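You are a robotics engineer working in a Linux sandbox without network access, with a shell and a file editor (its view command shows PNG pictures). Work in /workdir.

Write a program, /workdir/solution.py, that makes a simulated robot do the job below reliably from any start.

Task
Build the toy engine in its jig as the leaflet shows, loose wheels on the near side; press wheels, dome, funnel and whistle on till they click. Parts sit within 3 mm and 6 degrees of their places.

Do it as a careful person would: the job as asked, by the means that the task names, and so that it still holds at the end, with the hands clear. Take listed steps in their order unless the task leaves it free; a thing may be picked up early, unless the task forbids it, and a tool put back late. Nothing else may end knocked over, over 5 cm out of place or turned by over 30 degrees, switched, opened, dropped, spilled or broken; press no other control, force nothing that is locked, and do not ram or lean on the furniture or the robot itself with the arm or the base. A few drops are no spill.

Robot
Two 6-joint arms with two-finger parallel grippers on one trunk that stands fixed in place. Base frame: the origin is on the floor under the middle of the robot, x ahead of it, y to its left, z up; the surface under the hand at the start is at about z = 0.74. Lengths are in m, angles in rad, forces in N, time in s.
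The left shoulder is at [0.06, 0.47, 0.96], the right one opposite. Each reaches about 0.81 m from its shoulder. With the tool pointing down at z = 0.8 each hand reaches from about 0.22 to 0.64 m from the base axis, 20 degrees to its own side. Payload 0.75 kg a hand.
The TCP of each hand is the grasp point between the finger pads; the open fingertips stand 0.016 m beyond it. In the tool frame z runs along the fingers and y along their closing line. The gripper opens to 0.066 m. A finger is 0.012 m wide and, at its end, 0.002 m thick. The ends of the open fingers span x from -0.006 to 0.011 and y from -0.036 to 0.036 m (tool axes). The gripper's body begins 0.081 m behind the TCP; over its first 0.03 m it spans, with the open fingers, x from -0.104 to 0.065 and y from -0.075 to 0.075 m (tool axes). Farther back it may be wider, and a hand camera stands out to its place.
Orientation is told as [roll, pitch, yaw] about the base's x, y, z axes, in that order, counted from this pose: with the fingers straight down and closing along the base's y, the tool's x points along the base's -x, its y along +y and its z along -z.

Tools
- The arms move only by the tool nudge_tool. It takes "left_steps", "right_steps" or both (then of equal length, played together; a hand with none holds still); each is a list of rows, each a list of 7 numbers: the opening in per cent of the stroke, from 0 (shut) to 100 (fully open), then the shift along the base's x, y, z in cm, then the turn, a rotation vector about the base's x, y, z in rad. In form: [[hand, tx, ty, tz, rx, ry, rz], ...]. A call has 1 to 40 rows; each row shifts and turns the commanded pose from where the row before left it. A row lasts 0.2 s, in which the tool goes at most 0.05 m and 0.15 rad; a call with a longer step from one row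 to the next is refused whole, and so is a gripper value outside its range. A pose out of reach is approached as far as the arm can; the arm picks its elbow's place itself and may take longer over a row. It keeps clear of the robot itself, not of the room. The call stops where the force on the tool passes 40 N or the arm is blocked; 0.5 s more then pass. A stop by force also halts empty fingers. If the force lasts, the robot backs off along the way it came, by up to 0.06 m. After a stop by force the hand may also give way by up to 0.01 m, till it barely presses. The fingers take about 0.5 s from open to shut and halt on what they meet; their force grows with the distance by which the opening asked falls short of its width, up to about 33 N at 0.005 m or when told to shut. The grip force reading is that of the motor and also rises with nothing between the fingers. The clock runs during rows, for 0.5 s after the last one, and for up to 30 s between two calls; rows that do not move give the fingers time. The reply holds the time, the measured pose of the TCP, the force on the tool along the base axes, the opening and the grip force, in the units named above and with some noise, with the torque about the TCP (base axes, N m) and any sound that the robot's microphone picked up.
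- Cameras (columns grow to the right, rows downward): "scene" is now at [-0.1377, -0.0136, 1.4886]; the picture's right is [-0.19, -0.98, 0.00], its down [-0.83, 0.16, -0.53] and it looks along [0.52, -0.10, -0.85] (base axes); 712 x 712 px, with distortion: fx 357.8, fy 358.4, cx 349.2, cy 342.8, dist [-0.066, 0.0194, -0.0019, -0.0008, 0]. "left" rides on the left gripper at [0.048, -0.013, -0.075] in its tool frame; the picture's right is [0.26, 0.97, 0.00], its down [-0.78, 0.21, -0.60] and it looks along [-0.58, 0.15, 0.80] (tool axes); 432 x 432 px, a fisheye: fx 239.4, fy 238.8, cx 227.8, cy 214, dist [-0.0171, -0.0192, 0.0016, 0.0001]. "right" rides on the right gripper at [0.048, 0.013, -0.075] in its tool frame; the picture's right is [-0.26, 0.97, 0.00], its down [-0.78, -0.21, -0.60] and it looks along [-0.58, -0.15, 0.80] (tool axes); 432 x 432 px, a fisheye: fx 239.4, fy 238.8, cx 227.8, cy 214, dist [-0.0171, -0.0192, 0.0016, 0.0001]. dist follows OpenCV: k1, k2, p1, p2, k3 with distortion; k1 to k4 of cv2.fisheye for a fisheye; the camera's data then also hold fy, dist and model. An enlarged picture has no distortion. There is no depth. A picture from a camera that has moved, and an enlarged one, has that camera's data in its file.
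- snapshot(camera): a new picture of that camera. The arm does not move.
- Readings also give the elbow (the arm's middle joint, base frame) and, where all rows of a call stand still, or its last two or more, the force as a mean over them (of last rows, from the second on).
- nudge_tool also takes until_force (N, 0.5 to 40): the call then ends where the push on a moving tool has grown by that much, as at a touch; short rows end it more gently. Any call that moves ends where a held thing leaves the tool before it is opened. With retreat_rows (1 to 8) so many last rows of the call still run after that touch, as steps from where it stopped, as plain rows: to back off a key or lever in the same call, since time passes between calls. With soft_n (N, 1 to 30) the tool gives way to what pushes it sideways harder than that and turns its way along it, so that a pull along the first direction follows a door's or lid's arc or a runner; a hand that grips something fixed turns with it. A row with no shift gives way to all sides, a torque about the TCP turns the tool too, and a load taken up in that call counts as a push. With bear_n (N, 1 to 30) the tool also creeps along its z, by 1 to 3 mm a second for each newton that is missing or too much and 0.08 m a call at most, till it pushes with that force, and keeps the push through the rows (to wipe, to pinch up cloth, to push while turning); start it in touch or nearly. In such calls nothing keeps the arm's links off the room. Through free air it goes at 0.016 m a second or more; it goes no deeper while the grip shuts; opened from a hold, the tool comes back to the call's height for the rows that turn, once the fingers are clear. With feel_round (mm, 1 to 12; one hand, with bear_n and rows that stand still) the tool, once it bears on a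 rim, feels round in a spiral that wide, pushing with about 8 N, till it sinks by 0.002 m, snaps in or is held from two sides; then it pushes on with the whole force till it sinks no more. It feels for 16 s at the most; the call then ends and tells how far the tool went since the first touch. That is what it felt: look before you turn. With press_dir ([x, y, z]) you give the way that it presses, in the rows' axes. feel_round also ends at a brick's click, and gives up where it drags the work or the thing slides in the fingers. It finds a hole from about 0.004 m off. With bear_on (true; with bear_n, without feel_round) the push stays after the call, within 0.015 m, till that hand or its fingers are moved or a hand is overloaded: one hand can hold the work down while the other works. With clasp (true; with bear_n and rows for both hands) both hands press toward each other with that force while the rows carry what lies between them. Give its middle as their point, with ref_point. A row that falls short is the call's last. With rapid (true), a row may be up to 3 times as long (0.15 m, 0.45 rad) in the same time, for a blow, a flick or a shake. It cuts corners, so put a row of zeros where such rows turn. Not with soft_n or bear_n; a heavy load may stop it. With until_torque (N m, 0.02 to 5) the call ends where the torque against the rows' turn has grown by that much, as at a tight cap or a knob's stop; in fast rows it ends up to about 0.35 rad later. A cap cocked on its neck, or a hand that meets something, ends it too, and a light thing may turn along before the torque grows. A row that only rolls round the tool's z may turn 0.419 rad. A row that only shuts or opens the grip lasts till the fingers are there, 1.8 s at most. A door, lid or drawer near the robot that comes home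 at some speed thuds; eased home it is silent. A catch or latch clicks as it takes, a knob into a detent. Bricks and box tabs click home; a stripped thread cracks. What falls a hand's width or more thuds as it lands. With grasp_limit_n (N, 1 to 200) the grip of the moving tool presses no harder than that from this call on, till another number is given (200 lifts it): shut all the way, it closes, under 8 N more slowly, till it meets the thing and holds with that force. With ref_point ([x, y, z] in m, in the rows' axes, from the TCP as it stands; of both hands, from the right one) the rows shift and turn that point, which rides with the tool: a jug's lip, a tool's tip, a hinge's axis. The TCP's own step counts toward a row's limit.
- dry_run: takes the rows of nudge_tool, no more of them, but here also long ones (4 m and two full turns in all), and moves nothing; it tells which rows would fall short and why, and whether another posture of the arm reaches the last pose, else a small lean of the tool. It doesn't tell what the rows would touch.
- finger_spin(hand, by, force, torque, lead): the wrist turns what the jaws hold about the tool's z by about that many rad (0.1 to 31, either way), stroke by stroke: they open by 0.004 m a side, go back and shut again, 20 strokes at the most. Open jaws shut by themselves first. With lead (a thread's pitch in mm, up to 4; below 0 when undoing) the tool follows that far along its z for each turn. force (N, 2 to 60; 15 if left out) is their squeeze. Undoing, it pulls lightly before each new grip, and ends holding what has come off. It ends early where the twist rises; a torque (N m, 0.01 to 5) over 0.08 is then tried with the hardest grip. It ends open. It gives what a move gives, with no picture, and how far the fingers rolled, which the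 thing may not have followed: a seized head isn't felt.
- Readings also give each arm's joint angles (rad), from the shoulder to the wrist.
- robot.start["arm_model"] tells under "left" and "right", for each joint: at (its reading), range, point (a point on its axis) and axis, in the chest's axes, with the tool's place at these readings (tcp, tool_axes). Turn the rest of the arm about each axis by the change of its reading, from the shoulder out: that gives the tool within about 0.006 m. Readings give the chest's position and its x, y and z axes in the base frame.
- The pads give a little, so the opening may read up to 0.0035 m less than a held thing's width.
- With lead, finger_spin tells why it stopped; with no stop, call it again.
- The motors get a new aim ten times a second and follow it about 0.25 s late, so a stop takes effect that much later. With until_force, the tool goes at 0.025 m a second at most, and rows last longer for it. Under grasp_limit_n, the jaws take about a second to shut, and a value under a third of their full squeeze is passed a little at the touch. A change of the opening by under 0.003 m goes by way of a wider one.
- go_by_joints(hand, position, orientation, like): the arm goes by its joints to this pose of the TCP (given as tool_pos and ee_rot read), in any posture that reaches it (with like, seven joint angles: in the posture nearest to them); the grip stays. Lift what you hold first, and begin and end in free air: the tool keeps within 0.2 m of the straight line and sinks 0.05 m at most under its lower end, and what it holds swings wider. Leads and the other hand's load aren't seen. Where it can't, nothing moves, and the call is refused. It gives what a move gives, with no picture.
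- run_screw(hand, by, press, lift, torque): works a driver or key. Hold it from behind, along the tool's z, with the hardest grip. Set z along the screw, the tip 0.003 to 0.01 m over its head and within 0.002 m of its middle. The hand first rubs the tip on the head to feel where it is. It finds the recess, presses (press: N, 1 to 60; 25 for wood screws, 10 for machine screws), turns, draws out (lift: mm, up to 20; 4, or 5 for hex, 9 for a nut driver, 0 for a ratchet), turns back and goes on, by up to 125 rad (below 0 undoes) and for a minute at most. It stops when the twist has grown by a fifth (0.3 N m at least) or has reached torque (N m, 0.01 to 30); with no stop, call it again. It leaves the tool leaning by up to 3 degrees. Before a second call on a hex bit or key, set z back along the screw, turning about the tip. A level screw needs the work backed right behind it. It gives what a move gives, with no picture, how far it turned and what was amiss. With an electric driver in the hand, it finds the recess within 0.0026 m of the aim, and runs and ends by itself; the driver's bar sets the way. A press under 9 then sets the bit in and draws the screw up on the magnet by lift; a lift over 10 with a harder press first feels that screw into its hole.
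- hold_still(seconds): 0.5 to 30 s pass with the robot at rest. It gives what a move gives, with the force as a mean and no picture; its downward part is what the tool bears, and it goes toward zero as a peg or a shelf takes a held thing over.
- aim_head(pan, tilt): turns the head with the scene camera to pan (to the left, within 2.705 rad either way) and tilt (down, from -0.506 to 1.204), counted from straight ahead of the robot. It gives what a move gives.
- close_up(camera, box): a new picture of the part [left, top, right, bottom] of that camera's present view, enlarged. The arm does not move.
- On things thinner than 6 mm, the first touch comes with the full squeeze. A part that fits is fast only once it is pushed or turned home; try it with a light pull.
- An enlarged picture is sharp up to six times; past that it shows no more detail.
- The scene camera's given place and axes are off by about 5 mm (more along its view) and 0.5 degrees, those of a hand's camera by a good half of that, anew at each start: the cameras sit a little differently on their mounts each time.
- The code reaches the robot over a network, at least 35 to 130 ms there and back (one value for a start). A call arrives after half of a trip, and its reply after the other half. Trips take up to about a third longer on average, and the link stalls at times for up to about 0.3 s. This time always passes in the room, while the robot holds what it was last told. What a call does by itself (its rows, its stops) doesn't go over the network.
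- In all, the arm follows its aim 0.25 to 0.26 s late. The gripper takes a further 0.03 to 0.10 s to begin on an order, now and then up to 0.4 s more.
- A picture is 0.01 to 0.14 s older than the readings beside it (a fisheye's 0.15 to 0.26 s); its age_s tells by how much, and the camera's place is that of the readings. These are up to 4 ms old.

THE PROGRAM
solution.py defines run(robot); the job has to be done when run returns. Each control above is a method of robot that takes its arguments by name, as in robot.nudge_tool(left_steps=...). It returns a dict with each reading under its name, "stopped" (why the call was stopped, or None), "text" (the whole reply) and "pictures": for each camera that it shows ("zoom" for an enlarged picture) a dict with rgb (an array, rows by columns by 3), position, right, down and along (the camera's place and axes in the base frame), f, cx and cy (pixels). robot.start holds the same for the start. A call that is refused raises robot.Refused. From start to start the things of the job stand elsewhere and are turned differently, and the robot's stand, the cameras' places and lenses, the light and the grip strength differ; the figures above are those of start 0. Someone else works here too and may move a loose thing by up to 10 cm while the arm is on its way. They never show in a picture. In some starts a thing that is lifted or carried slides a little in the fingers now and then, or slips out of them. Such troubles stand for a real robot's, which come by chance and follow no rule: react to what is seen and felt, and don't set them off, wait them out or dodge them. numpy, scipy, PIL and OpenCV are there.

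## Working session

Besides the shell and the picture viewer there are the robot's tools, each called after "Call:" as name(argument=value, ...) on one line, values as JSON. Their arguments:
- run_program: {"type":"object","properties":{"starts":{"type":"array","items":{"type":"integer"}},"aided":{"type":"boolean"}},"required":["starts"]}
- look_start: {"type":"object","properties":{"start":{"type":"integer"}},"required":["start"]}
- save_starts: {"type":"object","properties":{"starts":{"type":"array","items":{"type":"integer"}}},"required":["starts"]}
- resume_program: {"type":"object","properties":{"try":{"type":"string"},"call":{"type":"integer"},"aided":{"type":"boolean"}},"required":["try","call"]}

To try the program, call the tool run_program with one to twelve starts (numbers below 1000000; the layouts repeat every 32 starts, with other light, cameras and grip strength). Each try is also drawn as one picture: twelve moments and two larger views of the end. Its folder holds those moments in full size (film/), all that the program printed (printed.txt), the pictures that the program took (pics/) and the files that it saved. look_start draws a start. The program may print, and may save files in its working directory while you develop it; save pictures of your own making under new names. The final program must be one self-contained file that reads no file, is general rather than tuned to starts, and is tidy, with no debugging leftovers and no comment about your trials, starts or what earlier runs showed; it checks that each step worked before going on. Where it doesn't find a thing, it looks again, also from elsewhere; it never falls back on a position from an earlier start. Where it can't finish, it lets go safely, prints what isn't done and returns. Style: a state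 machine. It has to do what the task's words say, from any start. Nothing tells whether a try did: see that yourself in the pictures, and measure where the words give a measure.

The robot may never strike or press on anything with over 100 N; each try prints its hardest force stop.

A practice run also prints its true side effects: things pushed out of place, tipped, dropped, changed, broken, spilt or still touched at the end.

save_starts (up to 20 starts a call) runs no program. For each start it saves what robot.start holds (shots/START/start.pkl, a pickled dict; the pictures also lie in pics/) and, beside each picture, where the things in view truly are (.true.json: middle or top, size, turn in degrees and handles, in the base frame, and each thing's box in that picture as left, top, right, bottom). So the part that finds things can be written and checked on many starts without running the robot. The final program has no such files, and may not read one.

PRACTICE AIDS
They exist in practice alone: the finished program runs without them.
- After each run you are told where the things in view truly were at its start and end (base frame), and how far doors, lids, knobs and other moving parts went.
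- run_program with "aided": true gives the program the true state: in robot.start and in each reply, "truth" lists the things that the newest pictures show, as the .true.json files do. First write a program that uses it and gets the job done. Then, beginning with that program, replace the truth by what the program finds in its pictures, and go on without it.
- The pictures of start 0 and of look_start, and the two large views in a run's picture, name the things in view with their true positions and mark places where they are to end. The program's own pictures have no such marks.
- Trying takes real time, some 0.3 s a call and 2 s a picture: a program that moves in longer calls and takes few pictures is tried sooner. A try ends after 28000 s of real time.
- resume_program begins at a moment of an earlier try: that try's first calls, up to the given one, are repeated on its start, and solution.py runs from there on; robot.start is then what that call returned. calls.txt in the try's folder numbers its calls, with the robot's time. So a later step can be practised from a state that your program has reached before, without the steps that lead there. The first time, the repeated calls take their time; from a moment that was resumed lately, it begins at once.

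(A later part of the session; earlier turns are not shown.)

Call:
run_program(starts=[9,4,13,15,5,2,0,11], aided=true)

```text
start 9: the program ran to its end; ended at 190 s after 91 calls; force stops 0; side effects: en frame is still touched; en axle2 is still touched; picture: runs/046_start9/film.png
truly, at the start (base frame, m): wheeled axle middle [0.5, -0.075, 0.773], turned 104.0 degrees; walnut keeper middle [0.231, 0.092, 0.749], turned 104.0 degrees; wheeled axle middle [0.265, 0.292, 0.773], turned -165.0 degrees; walnut keeper middle [0.453, 0.183, 0.749], turned 105.0 degrees; wheeled axle middle [0.447, 0.402, 0.773], turned 13.0 degrees; walnut keeper middle [0.498, 0.236, 0.749], turned -51.0 degrees; yellow buffer beam middle [0.291, 0.199, 0.75], turned -139.0 degrees; yellow buffer beam middle [0.355, 0.423, 0.75], turned 75.0 degrees; walnut footplate middle [0.278, -0.145, 0.745], turned -91.0 degrees; green boiler middle [0.568, -0.319, 0.762], turned 9.0 degrees; black smokebox middle [0.252, -0.37, 0.762], turned -126.0 degrees; blue cab middle [0.493, -0.45, 0.773], turned 51.0 degrees; white cab roof middle [0.352, -0.315, 0.745], turned -87.0 degrees; loose red wheel middle [0.494, 0.076, 0.746], turned -79.0 degrees; loose red wheel middle [0.301, 0.108, 0.746], turned -118.0 degrees; loose red wheel middle [0.339, 0.302, 0.746], turned 137.0 degrees
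truly, at the end (base frame, m): wheeled axle middle [0.5, -0.075, 0.773], turned 104.0 degrees; walnut keeper middle [0.231, 0.092, 0.749], turned 104.0 degrees; wheeled axle middle [0.433, -0.049, 0.779], turned -89.0 degrees; walnut keeper middle [0.453, 0.183, 0.749], turned 105.0 degrees; wheeled axle middle [0.447, 0.402, 0.773], turned 13.0 degrees; walnut keeper middle [0.498, 0.236, 0.749], turned -51.0 degrees; yellow buffer beam middle [0.291, 0.199, 0.75], turned -139.0 degrees; walnut footplate middle [0.278, -0.145, 0.745], turned -91.0 degrees; green boiler middle [0.568, -0.319, 0.762], turned 9.0 degrees; black smokebox middle [0.252, -0.37, 0.762], turned -126.0 degrees; blue cab middle [0.493, -0.45, 0.773], turned 51.0 degrees; white cab roof middle [0.352, -0.315, 0.745], turned -87.0 degrees; loose red wheel middle [0.494, 0.076, 0.746], turned -79.0 degrees; loose red wheel middle [0.301, 0.108, 0.746], turned -118.0 degrees; yellow dome middle [0.25, -0.448, 0.752], turned -101.0 degrees; black funnel middle [0.365, -0.134, 0.762], turned 114.0 degrees
CRASH

start 4: the program ran to its end; ended at 193 s after 90 calls; force stops 0; side effects: en axle1 is still touched; picture: runs/046_start4/film.png
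truly, at the start (base frame, m): wheeled axle middle [0.247, 0.157, 0.773], turned 136.0 degrees; walnut keeper middle [0.268, -0.26, 0.749], turned 47.0 degrees; wheeled axle middle [0.458, 0.253, 0.773], turned -13.0 degrees; walnut keeper middle [0.398, 0.063, 0.749], turned -20.0 degrees; wheeled axle middle [0.42, 0.345, 0.773], turned 151.0 degrees; walnut keeper middle [0.548, -0.02, 0.749], turned -146.0 degrees; yellow buffer beam middle [0.236, 0.067, 0.75], turned -17.0 degrees; yellow buffer beam middle [0.594, -0.122, 0.75], turned 84.0 degrees; walnut footplate middle [0.324, -0.086, 0.745], turned -95.0 degrees; green boiler middle [0.668, -0.414, 0.762], turned -119.0 degrees; black smokebox middle [0.242, -0.592, 0.762], turned 157.0 degrees; blue cab middle [0.583, -0.182, 0.773], turned -75.0 degrees; white cab roof middle [0.489, -0.497, 0.745], turned 30.0 degrees; loose red wheel middle [0.506, 0.12, 0.746], turned 81.0 degrees; loose red wheel middle [0.333, 0.111, 0.746], turned -104.0 degrees; loose red wheel middle [0.578, 0.094, 0.746], turned -13.0 degrees
truly, at the end (base frame, m): wheeled axle middle [0.431, -0.098, 0.778], turned -90.0 degrees; walnut keeper middle [0.268, -0.26, 0.749], turned 47.0 degrees; wheeled axle middle [0.458, 0.253, 0.773], turned -13.0 degrees; walnut keeper middle [0.398, 0.063, 0.749], turned -20.0 degrees; wheeled axle middle [0.42, 0.345, 0.773], turned 151.0 degrees; walnut keeper middle [0.548, -0.02, 0.749], turned -146.0 degrees; yellow buffer beam middle [0.236, 0.067, 0.75], turned -17.0 degrees; yellow buffer beam middle [0.594, -0.122, 0.75], turned 84.0 degrees; walnut footplate middle [0.324, -0.086, 0.745], turned -95.0 degrees; green boiler middle [0.668, -0.414, 0.762], turned -119.0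 degrees; black smokebox middle [0.242, -0.592, 0.762], turned 157.0 degrees; blue cab middle [0.583, -0.182, 0.773], turned -75.0 degrees; white cab roof middle [0.489, -0.497, 0.745], turned 30.0 degrees; loose red wheel middle [0.506, 0.12, 0.746], turned 81.0 degrees; loose red wheel middle [0.333, 0.111, 0.746], turned -104.0 degrees; loose red wheel middle [0.578, 0.094, 0.746], turned -13.0 degrees
CRASH

start 13: the program ran to its end; ended at 181 s after 93 calls; force stops 0; side effects: en axle3 is still touched; picture: runs/046_start13/film.png
truly, at the start (base frame, m): wheeled axle middle [0.521, 0.085, 0.773], turned 59.0 degrees; walnut keeper middle [0.228, 0.248, 0.749], turned -87.0 degrees; wheeled axle middle [0.607, 0.161, 0.773], turned -73.0 degrees; walnut keeper middle [0.528, -0.009, 0.749], turned 97.0 degrees; wheeled axle middle [0.496, 0.303, 0.773], turned 138.0 degrees; walnut keeper middle [0.396, 0.279, 0.749], turned -31.0 degrees; yellow buffer beam middle [0.3, 0.057, 0.75], turned 52.0 degrees; yellow buffer beam middle [0.231, 0.13, 0.75], turned -135.0 degrees; walnut footplate middle [0.294, -0.124, 0.745], turned 112.0 degrees; green boiler middle [0.502, -0.281, 0.762], turned -173.0 degrees; black smokebox middle [0.332, -0.361, 0.762], turned -68.0 degrees; blue cab middle [0.455, -0.374, 0.773], turned -129.0 degrees; white cab roof middle [0.585, -0.1, 0.745], turned 117.0 degrees; loose red wheel middle [0.313, 0.128, 0.746], turned -58.0 degrees; loose red wheel middle [0.431, 0.155, 0.746], turned 2.0 degrees; loose red wheel middle [0.455, 0.392, 0.746], turned 88.0 degrees
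truly, at the end (base frame, m): wheeled axle middle [0.521, 0.085, 0.773], turned 59.0 degrees; walnut keeper middle [0.228, 0.248, 0.749], turned -87.0 degrees; wheeled axle middle [0.607, 0.161, 0.773], turned -73.0 degrees; walnut keeper middle [0.528, -0.009, 0.749], turned 97.0 degrees; wheeled axle middle [0.43, 0.002, 0.778], turned 90.0 degrees; walnut keeper middle [0.396, 0.279, 0.749], turned -31.0 degrees; yellow buffer beam middle [0.3, 0.057, 0.75], turned 52.0 degrees; yellow buffer beam middle [0.231, 0.13, 0.75], turned -135.0 degrees; walnut footplate middle [0.294, -0.124, 0.745], turned 112.0 degrees; green boiler middle [0.502, -0.281, 0.762], turned -173.0 degrees; black smokebox middle [0.332, -0.361, 0.762], turned -68.0 degrees; blue cab middle [0.455, -0.374, 0.773], turned -129.0 degrees; white cab roof middle [0.585, -0.1, 0.745], turned 117.0 degrees; loose red wheel middle [0.313, 0.128, 0.746], turned -58.0 degrees; loose red wheel middle [0.431, 0.155, 0.746], turned 2.0 degrees; loose red wheel middle [0.455, 0.392, 0.746], turned 88.0 degrees
CRASH

start 15: the program ran to its end; ended at 243 s after 123 calls; force stops 0; side effects: en axle3 is still touched; picture: runs/046_start15/film.png
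truly, at the start (base frame, m): wheeled axle middle [0.593, 0.081, 0.773], turned -81.0 degrees; walnut keeper middle [0.597, 0.296, 0.749], turned -66.0 degrees; wheeled axle middle [0.586, 0.161, 0.773], turned -41.0 degrees; walnut keeper middle [0.523, 0.297, 0.749], turned 48.0 degrees; wheeled axle middle [0.355, 0.309, 0.773], turned 142.0 degrees; walnut keeper middle [0.36, 0.229, 0.749], turned -122.0 degrees; yellow buffer beam middle [0.498, 0.426, 0.75], turned 156.0 degrees; yellow buffer beam middle [0.641, 0.357, 0.75], turned 140.0 degrees; walnut footplate middle [0.35, 0.058, 0.745], turned -118.0 degrees; green boiler middle [0.493, -0.326, 0.762], turned -89.0 degrees; black smokebox middle [0.398, -0.147, 0.762], turned -87.0 degrees; blue cab middle [0.562, -0.044, 0.773], turned 74.0 degrees; white cab roof middle [0.268, -0.211, 0.745], turned -147.0 degrees; loose red wheel middle [0.445, 0.223, 0.746], turned 63.0 degrees; loose red wheel middle [0.435, 0.298, 0.746], turned -110.0 degrees; loose red wheel middle [0.293, 0.387, 0.746], turned -101.0 degrees
truly, at the end (base frame, m): wheeled axle middle [0.593, 0.081, 0.773], turned -81.0 degrees; walnut keeper middle [0.597, 0.296, 0.749], turned -66.0 degrees; wheeled axle middle [0.586, 0.161, 0.773], turned -41.0 degrees; walnut keeper middle [0.523, 0.297, 0.749], turned 48.0 degrees; wheeled axle middle [0.482, 0.051, 0.778], turned -89.0 degrees; walnut keeper middle [0.36, 0.229, 0.749], turned -122.0 degrees; yellow buffer beam middle [0.498, 0.426, 0.75], turned 156.0 degrees; yellow buffer beam middle [0.641, 0.357, 0.75], turned 140.0 degrees; walnut footplate middle [0.35, 0.058, 0.745], turned -118.0 degrees; green boiler middle [0.493, -0.326, 0.762], turned -89.0 degrees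; black smokebox middle [0.398, -0.147, 0.762], turned -87.0 degrees; blue cab middle [0.282, 0.178, 0.773], turned 91.0 degrees; white cab roof middle [0.268, -0.211, 0.745], turned -147.0 degrees; loose red wheel middle [0.445, 0.223, 0.746], turned 63.0 degrees; loose red wheel middle [0.435, 0.298, 0.746], turned -110.0 degrees; loose red wheel middle [0.293, 0.387, 0.746], turned -101.0 degrees
CRASH

start 5: the program ran to its end; ended at 180 s after 87 calls; force stops 0; side effects: en axle1 is still touched; picture: runs/046_start5/film.png
truly, at the start (base frame, m): wheeled axle middle [0.278, 0.414, 0.773], turned -28.0 degrees; walnut keeper middle [0.596, 0.196, 0.749], turned 84.0 degrees; wheeled axle middle [0.232, 0.303, 0.773], turned -97.0 degrees; walnut keeper middle [0.347, 0.292, 0.749], turned 25.0 degrees; wheeled axle middle [0.498, 0.184, 0.773], turned 42.0 degrees; walnut keeper middle [0.247, 0.163, 0.749], turned -153.0 degrees; yellow buffer beam middle [0.595, 0.28, 0.75], turned 6.0 degrees; yellow buffer beam middle [0.255, 0.096, 0.75], turned -30.0 degrees; walnut footplate middle [0.34, 0.071, 0.745], turned -83.0 degrees; green boiler middle [0.58, -0.105, 0.762], turned -90.0 degrees; black smokebox middle [0.313, -0.252, 0.762], turned -66.0 degrees; blue cab middle [0.429, -0.333, 0.773], turned -97.0 degrees; white cab roof middle [0.565, 0.077, 0.745], turned 39.0 degrees; loose red wheel middle [0.422, 0.281, 0.746], turned -44.0 degrees; loose red wheel middle [0.397, 0.362, 0.746], turned 59.0 degrees; loose red wheel middle [0.257, 0.495, 0.746], turned 179.0 degrees
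truly, at the end (base frame, m): wheeled axle middle [0.43, 0.102, 0.778], turned -91.0 degrees; walnut keeper middle [0.596, 0.196, 0.749], turned 84.0 degrees; wheeled axle middle [0.232, 0.303, 0.773], turned -97.0 degrees; walnut keeper middle [0.347, 0.292, 0.749], turned 25.0 degrees; wheeled axle middle [0.498, 0.184, 0.773], turned 42.0 degrees; walnut keeper middle [0.247, 0.163, 0.749], turned -153.0 degrees; yellow buffer beam middle [0.595, 0.28, 0.75], turned 6.0 degrees; yellow buffer beam middle [0.255, 0.096, 0.75], turned -30.0 degrees; walnut footplate middle [0.34, 0.071, 0.745], turned -83.0 degrees; green boiler middle [0.58, -0.105, 0.762], turned -90.0 degrees; black smokebox middle [0.313, -0.252, 0.762], turned -66.0 degrees; blue cab middle [0.429, -0.333, 0.773], turned -97.0 degrees; white cab roof middle [0.565, 0.077, 0.745], turned 39.0 degrees; loose red wheel middle [0.422, 0.281, 0.746], turned -44.0 degrees; loose red wheel middle [0.397, 0.362, 0.746], turned 59.0 degrees; loose red wheel middle [0.257, 0.495, 0.746], turned 179.0 degrees
CRASH

start 2: the program ran to its end; ended at 274 s after 126 calls; force stops 0; side effects: en axle2 is still touched; picture: runs/046_start2/film.png
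truly, at the start (base frame, m): wheeled axle middle [0.457, 0.4, 0.773], turned 84.0 degrees; walnut keeper middle [0.491, 0.021, 0.749], turned -24.0 degrees; wheeled axle middle [0.237, 0.131, 0.773], turned 111.0 degrees; walnut keeper middle [0.35, 0.175, 0.749], turned 2.0 degrees; wheeled axle middle [0.608, 0.422, 0.773], turned 151.0 degrees; walnut keeper middle [0.245, 0.276, 0.749], turned -30.0 degrees; yellow buffer beam middle [0.511, 0.128, 0.75], turned -133.0 degrees; yellow buffer beam middle [0.439, 0.504, 0.75], turned -76.0 degrees; walnut footplate middle [0.35, -0.026, 0.745], turned 87.0 degrees; green boiler middle [0.519, -0.059, 0.762], turned -2.0 degrees; black smokebox middle [0.432, -0.339, 0.762], turned 95.0 degrees; blue cab middle [0.286, -0.398, 0.773], turned 4.0 degrees; white cab roof middle [0.557, -0.368, 0.745], turned -17.0 degrees; loose red wheel middle [0.626, 0.309, 0.746], turned -55.0 degrees; loose red wheel middle [0.359, 0.344, 0.746], turned 138.0 degrees; loose red wheel middle [0.331, 0.454, 0.746], turned -172.0 degrees
truly, at the end (base frame, m): wheeled axle middle [0.457, 0.4, 0.773], turned 84.0 degrees; walnut keeper middle [0.491, 0.021, 0.749], turned -24.0 degrees; wheeled axle middle [0.432, 0.102, 0.779], turned 90.0 degrees; walnut keeper middle [0.35, 0.175, 0.749], turned 2.0 degrees; wheeled axle middle [0.608, 0.422, 0.773], turned 151.0 degrees; walnut keeper middle [0.245, 0.276, 0.749], turned -30.0 degrees; yellow buffer beam middle [0.511, 0.128, 0.75], turned -133.0 degrees; yellow buffer beam middle [0.439, 0.504, 0.75], turned -76.0 degrees; walnut footplate middle [0.35, -0.026, 0.745], turned 87.0 degrees; green boiler middle [0.519, -0.059, 0.762], turned -2.0 degrees; black smokebox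 middle [0.432, -0.339, 0.762], turned 95.0 degrees; blue cab middle [0.286, -0.398, 0.773], turned 4.0 degrees; white cab roof middle [0.557, -0.368, 0.745], turned -17.0 degrees; loose red wheel middle [0.626, 0.309, 0.746], turned -55.0 degrees; loose red wheel middle [0.359, 0.344, 0.746], turned 138.0 degrees; loose red wheel middle [0.331, 0.454, 0.746], turned -172.0 degrees
CRASH

start 0: the program ran to its end; ended at 237 s after 118 calls; force stops 0; side effects: en axle1 is still touched; picture: runs/046_start0/film.png
truly, at the start (base frame, m): wheeled axle middle [0.33, 0.175, 0.773], turned 126.0 degrees; walnut keeper middle [0.328, 0.112, 0.749], turned 113.0 degrees; wheeled axle middle [0.679, 0.133, 0.773], turned 136.0 degrees; walnut keeper middle [0.465, -0.011, 0.749], turned -7.0 degrees; wheeled axle middle [0.462, 0.298, 0.773], turned -92.0 degrees; walnut keeper middle [0.376, -0.132, 0.749], turned 131.0 degrees; yellow buffer beam middle [0.377, -0.068, 0.75], turned 43.0 degrees; yellow buffer beam middle [0.39, 0.045, 0.75], turned 83.0 degrees; walnut footplate middle [0.632, -0.193, 0.745], turned -82.0 degrees; green boiler middle [0.649, -0.425, 0.762], turned 168.0 degrees; black smokebox middle [0.55, -0.584, 0.762], turned 65.0 degrees; blue cab middle [0.379, -0.497, 0.773], turned 81.0 degrees; white cab roof middle [0.382, -0.269, 0.745], turned 114.0 degrees; loose red wheel middle [0.569, -0.018, 0.746], turned 91.0 degrees; loose red wheel middle [0.428, 0.121, 0.746], turned 128.0 degrees; loose red wheel middle [0.596, 0.125, 0.746], turned -84.0 degrees
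truly, at the end (base frame, m): wheeled axle middle [0.481, -0.148, 0.778], turned -90.0 degrees; walnut keeper middle [0.328, 0.112, 0.749], turned 113.0 degrees; wheeled axle middle [0.679, 0.133, 0.773], turned 136.0 degrees; walnut keeper middle [0.465, -0.011, 0.749], turned -7.0 degrees; wheeled axle middle [0.462, 0.298, 0.773], turned -92.0 degrees; walnut keeper middle [0.376, -0.132, 0.749], turned 131.0 degrees; yellow buffer beam middle [0.377, -0.068, 0.75], turned 43.0 degrees; yellow buffer beam middle [0.39, 0.045, 0.75], turned 83.0 degrees; walnut footplate middle [0.323, -0.654, 0.745], turned -30.0 degrees; green boiler middle [0.649, -0.425, 0.762], turned 168.0 degrees; black smokebox middle [0.55, -0.584, 0.762], turned 65.0 degrees; blue cab middle [0.379, -0.497, 0.773], turned 81.0 degrees; white cab roof middle [0.382, -0.269, 0.745], turned 114.0 degrees; loose red wheel middle [0.569, -0.018, 0.746], turned 91.0 degrees; loose red wheel middle [0.428, 0.121, 0.746], turned 128.0 degrees; loose red wheel middle [0.596, 0.125, 0.746], turned -84.0 degrees
CRASH

start 11: the program ran to its end; ended at 177 s after 90 calls; force stops 0; side effects: en axle3 is still touched; picture: runs/046_start11/film.png
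truly, at the start (base frame, m): wheeled axle middle [0.569, 0.152, 0.773], turned -45.0 degrees; walnut keeper middle [0.408, 0.356, 0.749], turned -76.0 degrees; wheeled axle middle [0.51, 0.43, 0.773], turned 5.0 degrees; walnut keeper middle [0.483, 0.221, 0.749], turned 180.0 degrees; wheeled axle middle [0.316, 0.269, 0.773], turned 99.0 degrees; walnut keeper middle [0.568, 0.373, 0.749], turned 158.0 degrees; yellow buffer beam middle [0.314, 0.369, 0.75], turned -167.0 degrees; yellow buffer beam middle [0.28, 0.162, 0.75], turned 108.0 degrees; walnut footplate middle [0.272, -0.005, 0.745], turned -87.0 degrees; green boiler middle [0.625, -0.17, 0.762], turned 119.0 degrees; black smokebox middle [0.577, -0.334, 0.762], turned 72.0 degrees; blue cab middle [0.594, -0.048, 0.773], turned -7.0 degrees; white cab roof middle [0.521, -0.157, 0.745], turned 1.0 degrees; loose red wheel middle [0.398, 0.267, 0.746], turned -104.0 degrees; loose red wheel middle [0.487, 0.3, 0.746], turned -89.0 degrees; loose red wheel middle [0.313, 0.511, 0.746], turned 5.0 degrees
truly, at the end (base frame, m): wheeled axle middle [0.569, 0.152, 0.773], turned -45.0 degrees; walnut keeper middle [0.408, 0.356, 0.749], turned -76.0 degrees; wheeled axle middle [0.51, 0.43, 0.773], turned 5.0 degrees; walnut keeper middle [0.483, 0.221, 0.749], turned 180.0 degrees; wheeled axle middle [0.43, 0.101, 0.778], turned 90.0 degrees; walnut keeper middle [0.568, 0.373, 0.749], turned 158.0 degrees; yellow buffer beam middle [0.314, 0.369, 0.75], turned -167.0 degrees; yellow buffer beam middle [0.28, 0.162, 0.75], turned 108.0 degrees; walnut footplate middle [0.272, -0.005, 0.745], turned -87.0 degrees; green boiler middle [0.625, -0.17, 0.762], turned 119.0 degrees; black smokebox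 middle [0.577, -0.334, 0.762], turned 72.0 degrees; blue cab middle [0.594, -0.048, 0.773], turned -7.0 degrees; white cab roof middle [0.521, -0.157, 0.745], turned 1.0 degrees; loose red wheel middle [0.398, 0.267, 0.746], turned -104.0 degrees; loose red wheel middle [0.487, 0.3, 0.746], turned -89.0 degrees; loose red wheel middle [0.313, 0.511, 0.746], turned 5.0 degrees
CRASH
```

```bash
cd /workdir; tail -15 runs/046_start4/o.txt; echo ----; cat tmp/plan.txt | cut -c1-220 | tail -60; wc -l src/*
```

```text
  File "solution.py", line 2304, in fit
    (self.hands.thread if self.plan.step.kind is WHEEL else self.hands.fit)(self.plan.step, self.plan.put)
    ~~~~~~~~~~~~~~~~~~~~~~~~~~~~~~~~~~~~~~~~~~~~~~~~~~~~~~~~~~~~~~~~~~~~~~~^^^^^^^^^^^^^^^^^^^^^^^^^^^^^^^
  File "solution.py", line 2078, in fit
    if self.lower(step, motion(np.r_[self.along(step.aside) + (x, y, 0), 0, 0, turn], middle) @ seated, apply(inv(seated), middle)):
       ~~~~~~~~~~^^^^^^^^^^^^^^^^^^^^^^^^^^^^^^^^^^^^^^^^^^^^^^^^^^^^^^^^^^^^^^^^^^^^^^^^^^^^^^^^^^^^^^^^^^^^^^^^^^^^^^^^^^^^^^^^^^
  File "solution.py", line 2099, in lower
    if not arm.advance(target, point, -Z, max(3 * MM, step.short), 8 * MM, 8 * MM, gain=0.3):
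           ~~~~~~~~~~~^^^^^^^^^^^^^^^^^^^^^^^^^^^^^^^^^^^^^^^^^^^^^^^^^^^^^^^^^^^^^^^^^^^^^^
  File "solution.py", line 2383, in g
    pre=after.__defaults__[0](self,*a,**k) if after.__defaults__ else None
        ~~~~~~~~~~~~~~~~~~~~~^^^^^^^^^^^^^
TypeError: <lambda>() got an unexpected keyword argument 'gain'

 193 END calls 90 views 29 real 223 cpu 28
----
{'axle': 48, 'wheel': 32, 'keeper': 126, 'buffer beam': 84, 'footplate': 131, 'boiler': 283, 'smokebox': 84, 'cab': 64, 'roof': 32, 'dome': 32, 'funnel': 54, 'whistle': 32} 1.5s
0 [ 0.48 -0.2 ] 14s rel 4 ahead 1 clear 0 foo r25>25 1.3+0.7 AHEAD; whe r36>65 0.7+4.2
1 [ 0.53 -0.  ] 15s rel 2 ahead 0 clear 0 the wheel at -52 mm NOPLAN [at [0.65 0.07] picks 3/0 fits 5/2]; the buffer beam at -110 mm NOPLAN [at [0.59 0.05] picks 46/0 fits 60/3]
2 [0.43 0.05] 13s rel 2 ahead 0 clear 0 roof none
3 [ 0.54 -0.04] 85s rel 33 ahead 0 clear 0 the wheel at -52 mm NOPLAN [at [0.4  0.38] picks 12/3 fits 3/2]; the keeper at +0 mm NOPLAN [at [0.54 0.21] picks 41/3 fits 77/3]; the keeper at -52 mm NOPLAN [at [0.36 0.31] pi
4 [ 0.44 -0.15] 17s rel 3 ahead 0 clear 0 whe r36>54 0.8+4.3
5 [0.42 0.06] 12s rel 1 ahead 0 clear 0 
6 [ 0.48 -0.  ] 22s rel 2 ahead 1 clear 1 boi r42>42 3.8+2.0 AHEAD; whe l36>54 0.7+4.1; kee l45>45 1.3+4.2; foo l12>12 0.2+0.3 CLEAR; foo l12>12 0.1+0.1 RAKE buffer beam [  0. -76.] 5s
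7 [0.47 0.1 ] 16s rel 2 ahead 0 clear 0 whe l36>54 0.6+3.7
8 [ 0.44 -0.05] 11s rel 1 ahead 0 clear 0 buffer beam none; funnel none
9 [ 0.43 -0.11] 35s rel 15 ahead 0 clear 1 the axle at -52 mm NOPLAN [at [0.55 0.34] picks 29/3 fits 55/2]; fun r0>0 0.0+0.0 CLEAR; whe r36>54 0.7+3.8
10 [ 0.48 -0.09] 17s rel 3 ahead 0 clear 3 whe r36>54 0.7+3.6; foo r12>12 0.1+0.2 CLEAR; foo l12>12 0.2+0.3 CLEAR; foo l24>24 0.3+0.3 RAKE buffer beam [  22. -102.]; boi r33>33 2.4+1.3 CLEAR; buf r45>45 1.7+3.9
11 [0.44 0.05] 11s rel 1 ahead 0 clear 0 
12 [ 0.49 -0.01] 21s rel 3 ahead 1 clear 0 whe l36>54 0.6+4.6; foo l12>12 0.2+0.4 AHEAD; foo l30>30 1.3+1.3 RAKE dome [   0. -156.] 4s
13 [ 0.43 -0.05] 12s rel 3 ahead 0 clear 0 
14 [ 0.49 -0.11] 20s rel 2 ahead 0 clear 2 whe l24>67 0.3+4.4; foo r0>0 0.1+0.1 CLEAR; foo l30>30 1.2+0.8 CLEAR; foo l24>24 0.3+0.3 RAKE wheel [ 15. -72.]; whe r30>60 1.0+4.3
15 [ 0.48 -0.  ] 11s rel 2 ahead 1 clear 0 cab r45>45 1.6+1.4 AHEAD; whe l36>54 0.6+3.9
    90 src/a_math.py
   160 src/b_shape.py
   189 src/c_parts.py
   281 src/d_vision.py
   310 src/e_arm.py
   191 src/f_world.py
   439 src/g_plan.py
   197 src/h_eyes.py
   368 src/i_hands.py
   130 src/j_job.py
  2355 total
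```

```bash
cd /workdir; cat dev/dbg.py; cat dev/mk.py
```

```text
import pickle,time,sys,traceback,os,io
from PIL import Image
np.set_printoptions(precision=2,suppress=True,linewidth=200)
_out=open('o.txt','w'); _n=[0]; _J=[None]; _calls=[0]; _t0=time.time()
def P(*a): print('%4.0f'%(_J[0].link.readings.get('clock',0) if _J[0] else 0),*a,file=_out,flush=True)
def mm(v): return np.round(np.asarray(v)*1e3,1)
_vi=View.__init__
def _view(self,p): _vi(self,p); self.rgb=np.asarray(p['rgb']); self.picture=p; _n[0]+=1; self.number=_n[0]
View.__init__=_view
_mi=Match.__init__; _last=[None]; _all=[]
def _match(self,views,bodies,hiders,pivot,spread,plain=False):
    _mi(self,views,bodies,hiders,pivot,spread,plain); v=views[0]; _last[0]=self; _all.append(self.score)
    if v.fingers or bodies[0].colour!='white' and len(views)==1 and spread.shape[1] in (3,5) and abs(spread[2]).max()>0:
        o=Outline(v,bodies,hiders,self.motion); v.drawn=getattr(v,'drawn',[])+[(v.project(apply(self.motion,o.points)),o.rim,self.score)]
        s=648/v.rgb.shape[1]; im=cv2.resize(v.rgb,None,fx=s,fy=s,interpolation=cv2.INTER_CUBIC)
        for k,(uv,rim,sc) in enumerate(v.drawn[-4:]):
            col=[(0,255,0),(255,0,255),(0,255,255),(255,255,0)][k%4]
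            for u,w in uv: cv2.circle(im,(int(((u+.5)*s-.5)*16),int(((w+.5)*s-.5)*16)),11,col,-1,cv2.LINE_AA,4)
            cv2.putText(im,'%.2f'%sc,(5,60+20*k),0,.6,col,2)
        Image.fromarray(im).save('v%03d.jpg'%v.number,quality=85)
Match.__init__=_match
def wrapm(cls,name,after):
    f=getattr(cls,name)
    def g(self,*a,**k):
        pre=after.__defaults__[0](self,*a,**k) if after.__defaults__ else None
        r=f(self,*a,**k); after(self,r,a,k,*([pre] if after.__defaults__ else [])); return r
    setattr(cls,name,g)
def sc(): m=_last[0]; return 'v%d %.2f/%d'%(m.views[0].number,m.score,m.count)
wrapm(Eyes,'sight_engine',lambda s,r,a,k: P('  engine',sc(),'none' if r is None else mm(apply(r,s.world.jig[:3,3]+Z*.07)-s.world.jig[:3,3]-Z*.07)))
wrapm(Eyes,'locate',lambda s,r,a,k,pre=lambda s,v,t,*a,**k:t.pose: P('  locate',a[1].kind.name,sc(),r,mm(difference(a[1].pose,pre))))
wrapm(Eyes,'sight_held',lambda s,r,a,k,pre=lambda s,v,l:(l.taken,len(_all)): P('  held v%d'%a[0].number,' '.join('%.2f'%m for m in _all[pre[1]:]),'n',_last[0].count,r,'SLID' if a[1].taken is not pre[0] else '',mm(difference(inv(a[1].hold),inv(pre[0]))),'gap',mm(a[1].arm.gap)))
wrapm(Eyes,'sight_axle',lambda s,r,a,k: P('  axle',sc(),r,'tip',mm(apply(inv(s.world.jig)@a[1].pose,Z*.066)),'tilt %.1f'%np.degrees(np.arcsin(a[1].pose[2,2]))))
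wrapm(Eyes,'sight_through_wheel',lambda s,r,a,k: P('  bore',sc(),r,'tip in wheel',mm(apply(inv(a[0].place)@a[1].pose,Z*.066)),'in jig',mm(apply(inv(s.world.jig)@a[1].pose,Z*.066))))
wrapm(Eyes,'search',lambda s,r,a,k: P('  search v%d'%a[0].number,[(t.kind.name,mm(t.middle).round()) for t in r]))
wrapm(Eyes,'survey',lambda s,r,a,k: (P('  survey missing',[x.name for x in s.world.missing()],'fallen',[(t.kind.name,mm(t.middle).round()) for t in s.world.loose_things() if not t.upright]),
   os.path.exists('world.pkl') or pickle.dump((s.world.jig,s.world.leaflet,[(t.kind.name,t.pose) for t in s.world.things]),open('world.pkl','wb'))))
wrapm(Arm,'advance',lambda s,r,a,k,pre=lambda *a:_calls[0]: _calls[0]>pre and P('  adv',r,'n',_calls[0]-pre,'end',mm(a[3]),'miss',mm(s.miss(a[0],a[1])),'lag',mm(s.tool[:3,3]-s.calibration.tool(s.hand,s.goal)[:3,3])))
wrapm(Arm,'settle',lambda s,r,a,k,pre=lambda *a,**k:_calls[0]: P('  settle n',_calls[0]-pre,mm(s.miss(a[0],a[2]))))
wrapm(Arm,'bear',lambda s,r,a,k,pre=lambda s,f,p:apply(s.tool,p): norm(a[0])>0 and P('  bear',a[0],'moved',mm(apply(s.tool,a[1])-pre),'F',s.link.readings[s.hand+'_force']))
wrapm(Arm,'set_gap',lambda s,r,a,k: P('  gap',mm(a[0]),'->',mm(s.gap)))
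_lc=Link.call
def _call(self,control,**a):
    try: r=_lc(self,control,**a)
    finally: _calls[0]+=1
    if KEEP:
        rec=dict(r,pictures={c:dict(p,rgb=cv2.imencode('.png',np.asarray(p['rgb']))[1]) for c,p in (r.get('pictures') or {}).items()}); rec.pop('arm_model',0)
        with open('replies.pkl','ab') as f: pickle.dump((_calls[0],control,rec),f)
    extra=[l for l in r['text'].splitlines() if not l.startswith(('clock','left_','right_','chest','head','left joints allow','right joints allow'))]
    if control not in ('snapshot','close_up') and extra: P('  #%d'%_calls[0],control,' | '.join(extra)[:260])
    return r
Link.call=_call
_shared={}
def _refs():
    d={('kind',k.name):k for k in {s.kind for s in STEPS}}; d.update({('step',i):s for i,s in enumerate(STEPS)}); return d
class _Pk(pickle.Pickler):
    def persistent_id(s,o):
        if o is s.robot: return 'robot'
        if isinstance(o,Kind): return ('kind',o.name)
        if isinstance(o,Step): return ('step',STEPS.index(o))
        if isinstance(o,type) and globals().get(o.__name__) is o and o.__module__==Job.__module__: return ('class',o.__name__)
def save(job,state):
    keep={k:job.link.readings.pop(k) for k in ('pictures','truth','arm_model') if k in job.link.readings}
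    with open('s%04d.pkl'%_calls[0],'wb') as f: p=_Pk(f); p.robot=job.link.robot; p.dump((job,state,_calls[0],_n[0]))
    job.link.readings.update(keep)
def restore(robot,path):
    u=type('U',(pickle.Unpickler,),dict(persistent_load=lambda s,k: robot if k=='robot' else globals()[k[1]] if k[0]=='class' else _refs()[tuple(k)]))(open(path,'rb'))
    job,state,_calls[0],_n[0]=u.load(); job.link.readings.update(robot.start); _J[0]=job; return job,state
def lean(c): return round(np.degrees(np.arccos(-c.tool[2,2])))
def true(job,name='',near=None):
    t=job.link.readings.get('truth',[]); t=t.get('things',[]) if isinstance(t,dict) else t
    return [(x['name'][-8:],x['centre'],x.get('tilt'),x.get('yaw')) for x in t if name in x['name'] and (near is None or norm(np.array(x['centre'])-near)<.05)]
_base=[0]; STOP=[lambda job,name:False]; HALT=[False]
class Halt(Exception): pass
def _state(name):
    f=getattr(Job,name)
    def g(self):
        _J[0]=self
        if name in ('choose','fit','press','recover','pick'): save(self,name)
        if STOP[0](self,name) or HALT[0] and name=='recover' and sum(self.setbacks.values())>=_base[0]+HALT[0]: raise Halt()
        P(name.upper(),'call',_calls[0],'real %.0f'%(time.time()-_t0)) if name!='choose' else 0
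        t=time.time()
        try: r=f(self)
        except Trouble as e: P('TROUBLE',e); raise
        if name=='choose' and r==self.pick:
            p=self.plan; P(f'PLAN s{_calls[0]} [{self.world.next_step}] {p.thing.kind.name} at {mm(p.thing.middle[:2]).round()} {p.pick.arm.hand} lean {lean(p.pick)}>{lean(p.put)} w {mm(p.pick.grasp.width)} cost {p.pick.cost:.1f}+{p.put.cost:.1f}','FIT' if p.step else 'RAKE' if p.raked else f'to {mm(p.put.place[:2,3]).round()}','%.0fs'%(time.time()-t))
        return r
    setattr(Job,name,g)
for _s in [k for k,v in vars(Job).items() if callable(v) and v.__code__.co_argcount==1 and k not in('unpressed','unfinished')]: _state(_s)
RESUME=[None]
def run(robot):
    try:
        if RESUME[0]: job,state=restore(robot,RESUME[0]); state=getattr(job,state); _base[0]=sum(job.setbacks.values())
        else: job=Job(robot); state=job.start
        job.run(state)
    except Halt: P('HALT')
    except Exception: P(traceback.format_exc()); print('CRASH')
    P('END calls',_calls[0],'views',_n[0],'real %.0f'%(time.time()-_t0),'cpu %.0f'%time.process_time())
TRACE=[False]
def _tr(s,r,a,k):
    if TRACE[0] and k:
        J=inv(_J[0].world.jig); t=s.tool; g=s.calibration.tool(s.hand,s.goal); am=s.calibration.tool(s.hand,s.aim+sag_and_friction(s.hand,s.goal)[0])
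        print('      f%d'%_calls[0],'pads',mm(apply(J@t,PADS)),'lag',mm(apply(t,PADS)-apply(g,PADS)),'dq',mm(s.q-s.goal).round(),'sides',s.sides.astype(int),'F',s.link.readings[s.hand+'_force'],'gap',mm(s.gap),file=_out,flush=True)
wrapm(Arm,'follow',_tr)
wrapm(Hands,'poke',lambda s,r,a,k: P('  poke',a[0].step,s.out.hand,round(np.degrees(np.arccos(-s.out.tool[2,2]))),None if r is None else mm(r)))
wrapm(Eyes,'review',lambda s,r,a,k: P('  review: unsecured',[str(t.step) for t in s.world.unsecured()]))
"""mk.py [halt] [keep] [stop=N] [resume=run/call] [x=file]"""
import sys,glob
a=dict((x.split('=',1)+[''])[:2] for x in sys.argv[1:])
s=''.join(open(f).read() for f in sorted(glob.glob('/workdir/src/*.py')))
if 'clean' not in a:
    s+='\nKEEP=%r\n'%('keep' in a)+open('/workdir/dev/dbg.py').read()
    if 'halt' in a: s+='HALT[0]=%s\n'%(a['halt'] or 1)
    if 'trace' in a: s+='TRACE[0]=True\n'
    if 'stop' in a: s+=f'STOP[0]=lambda job,name: name=="choose" and job.world.next_step is not None and STEPS.index(job.world.next_step)>={a["stop"]} and ({a["stop"]}<6 or not job.world.unsecured())\n'
    if 'resume' in a: r,c=a['resume'].split('/'); s+=f'RESUME[0]="/workdir/runs/{r}/s{int(c):04d}.pkl"\n'
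    for x in a.get('x','').split(',') if 'x' in a else (): s+=open('/workdir/dev/'+x).read()
open('/workdir/solution.py','w').write(s.rstrip('\n')+'\n'); compile(s,'solution.py','exec'); print(len(s.splitlines()),'lines')
```

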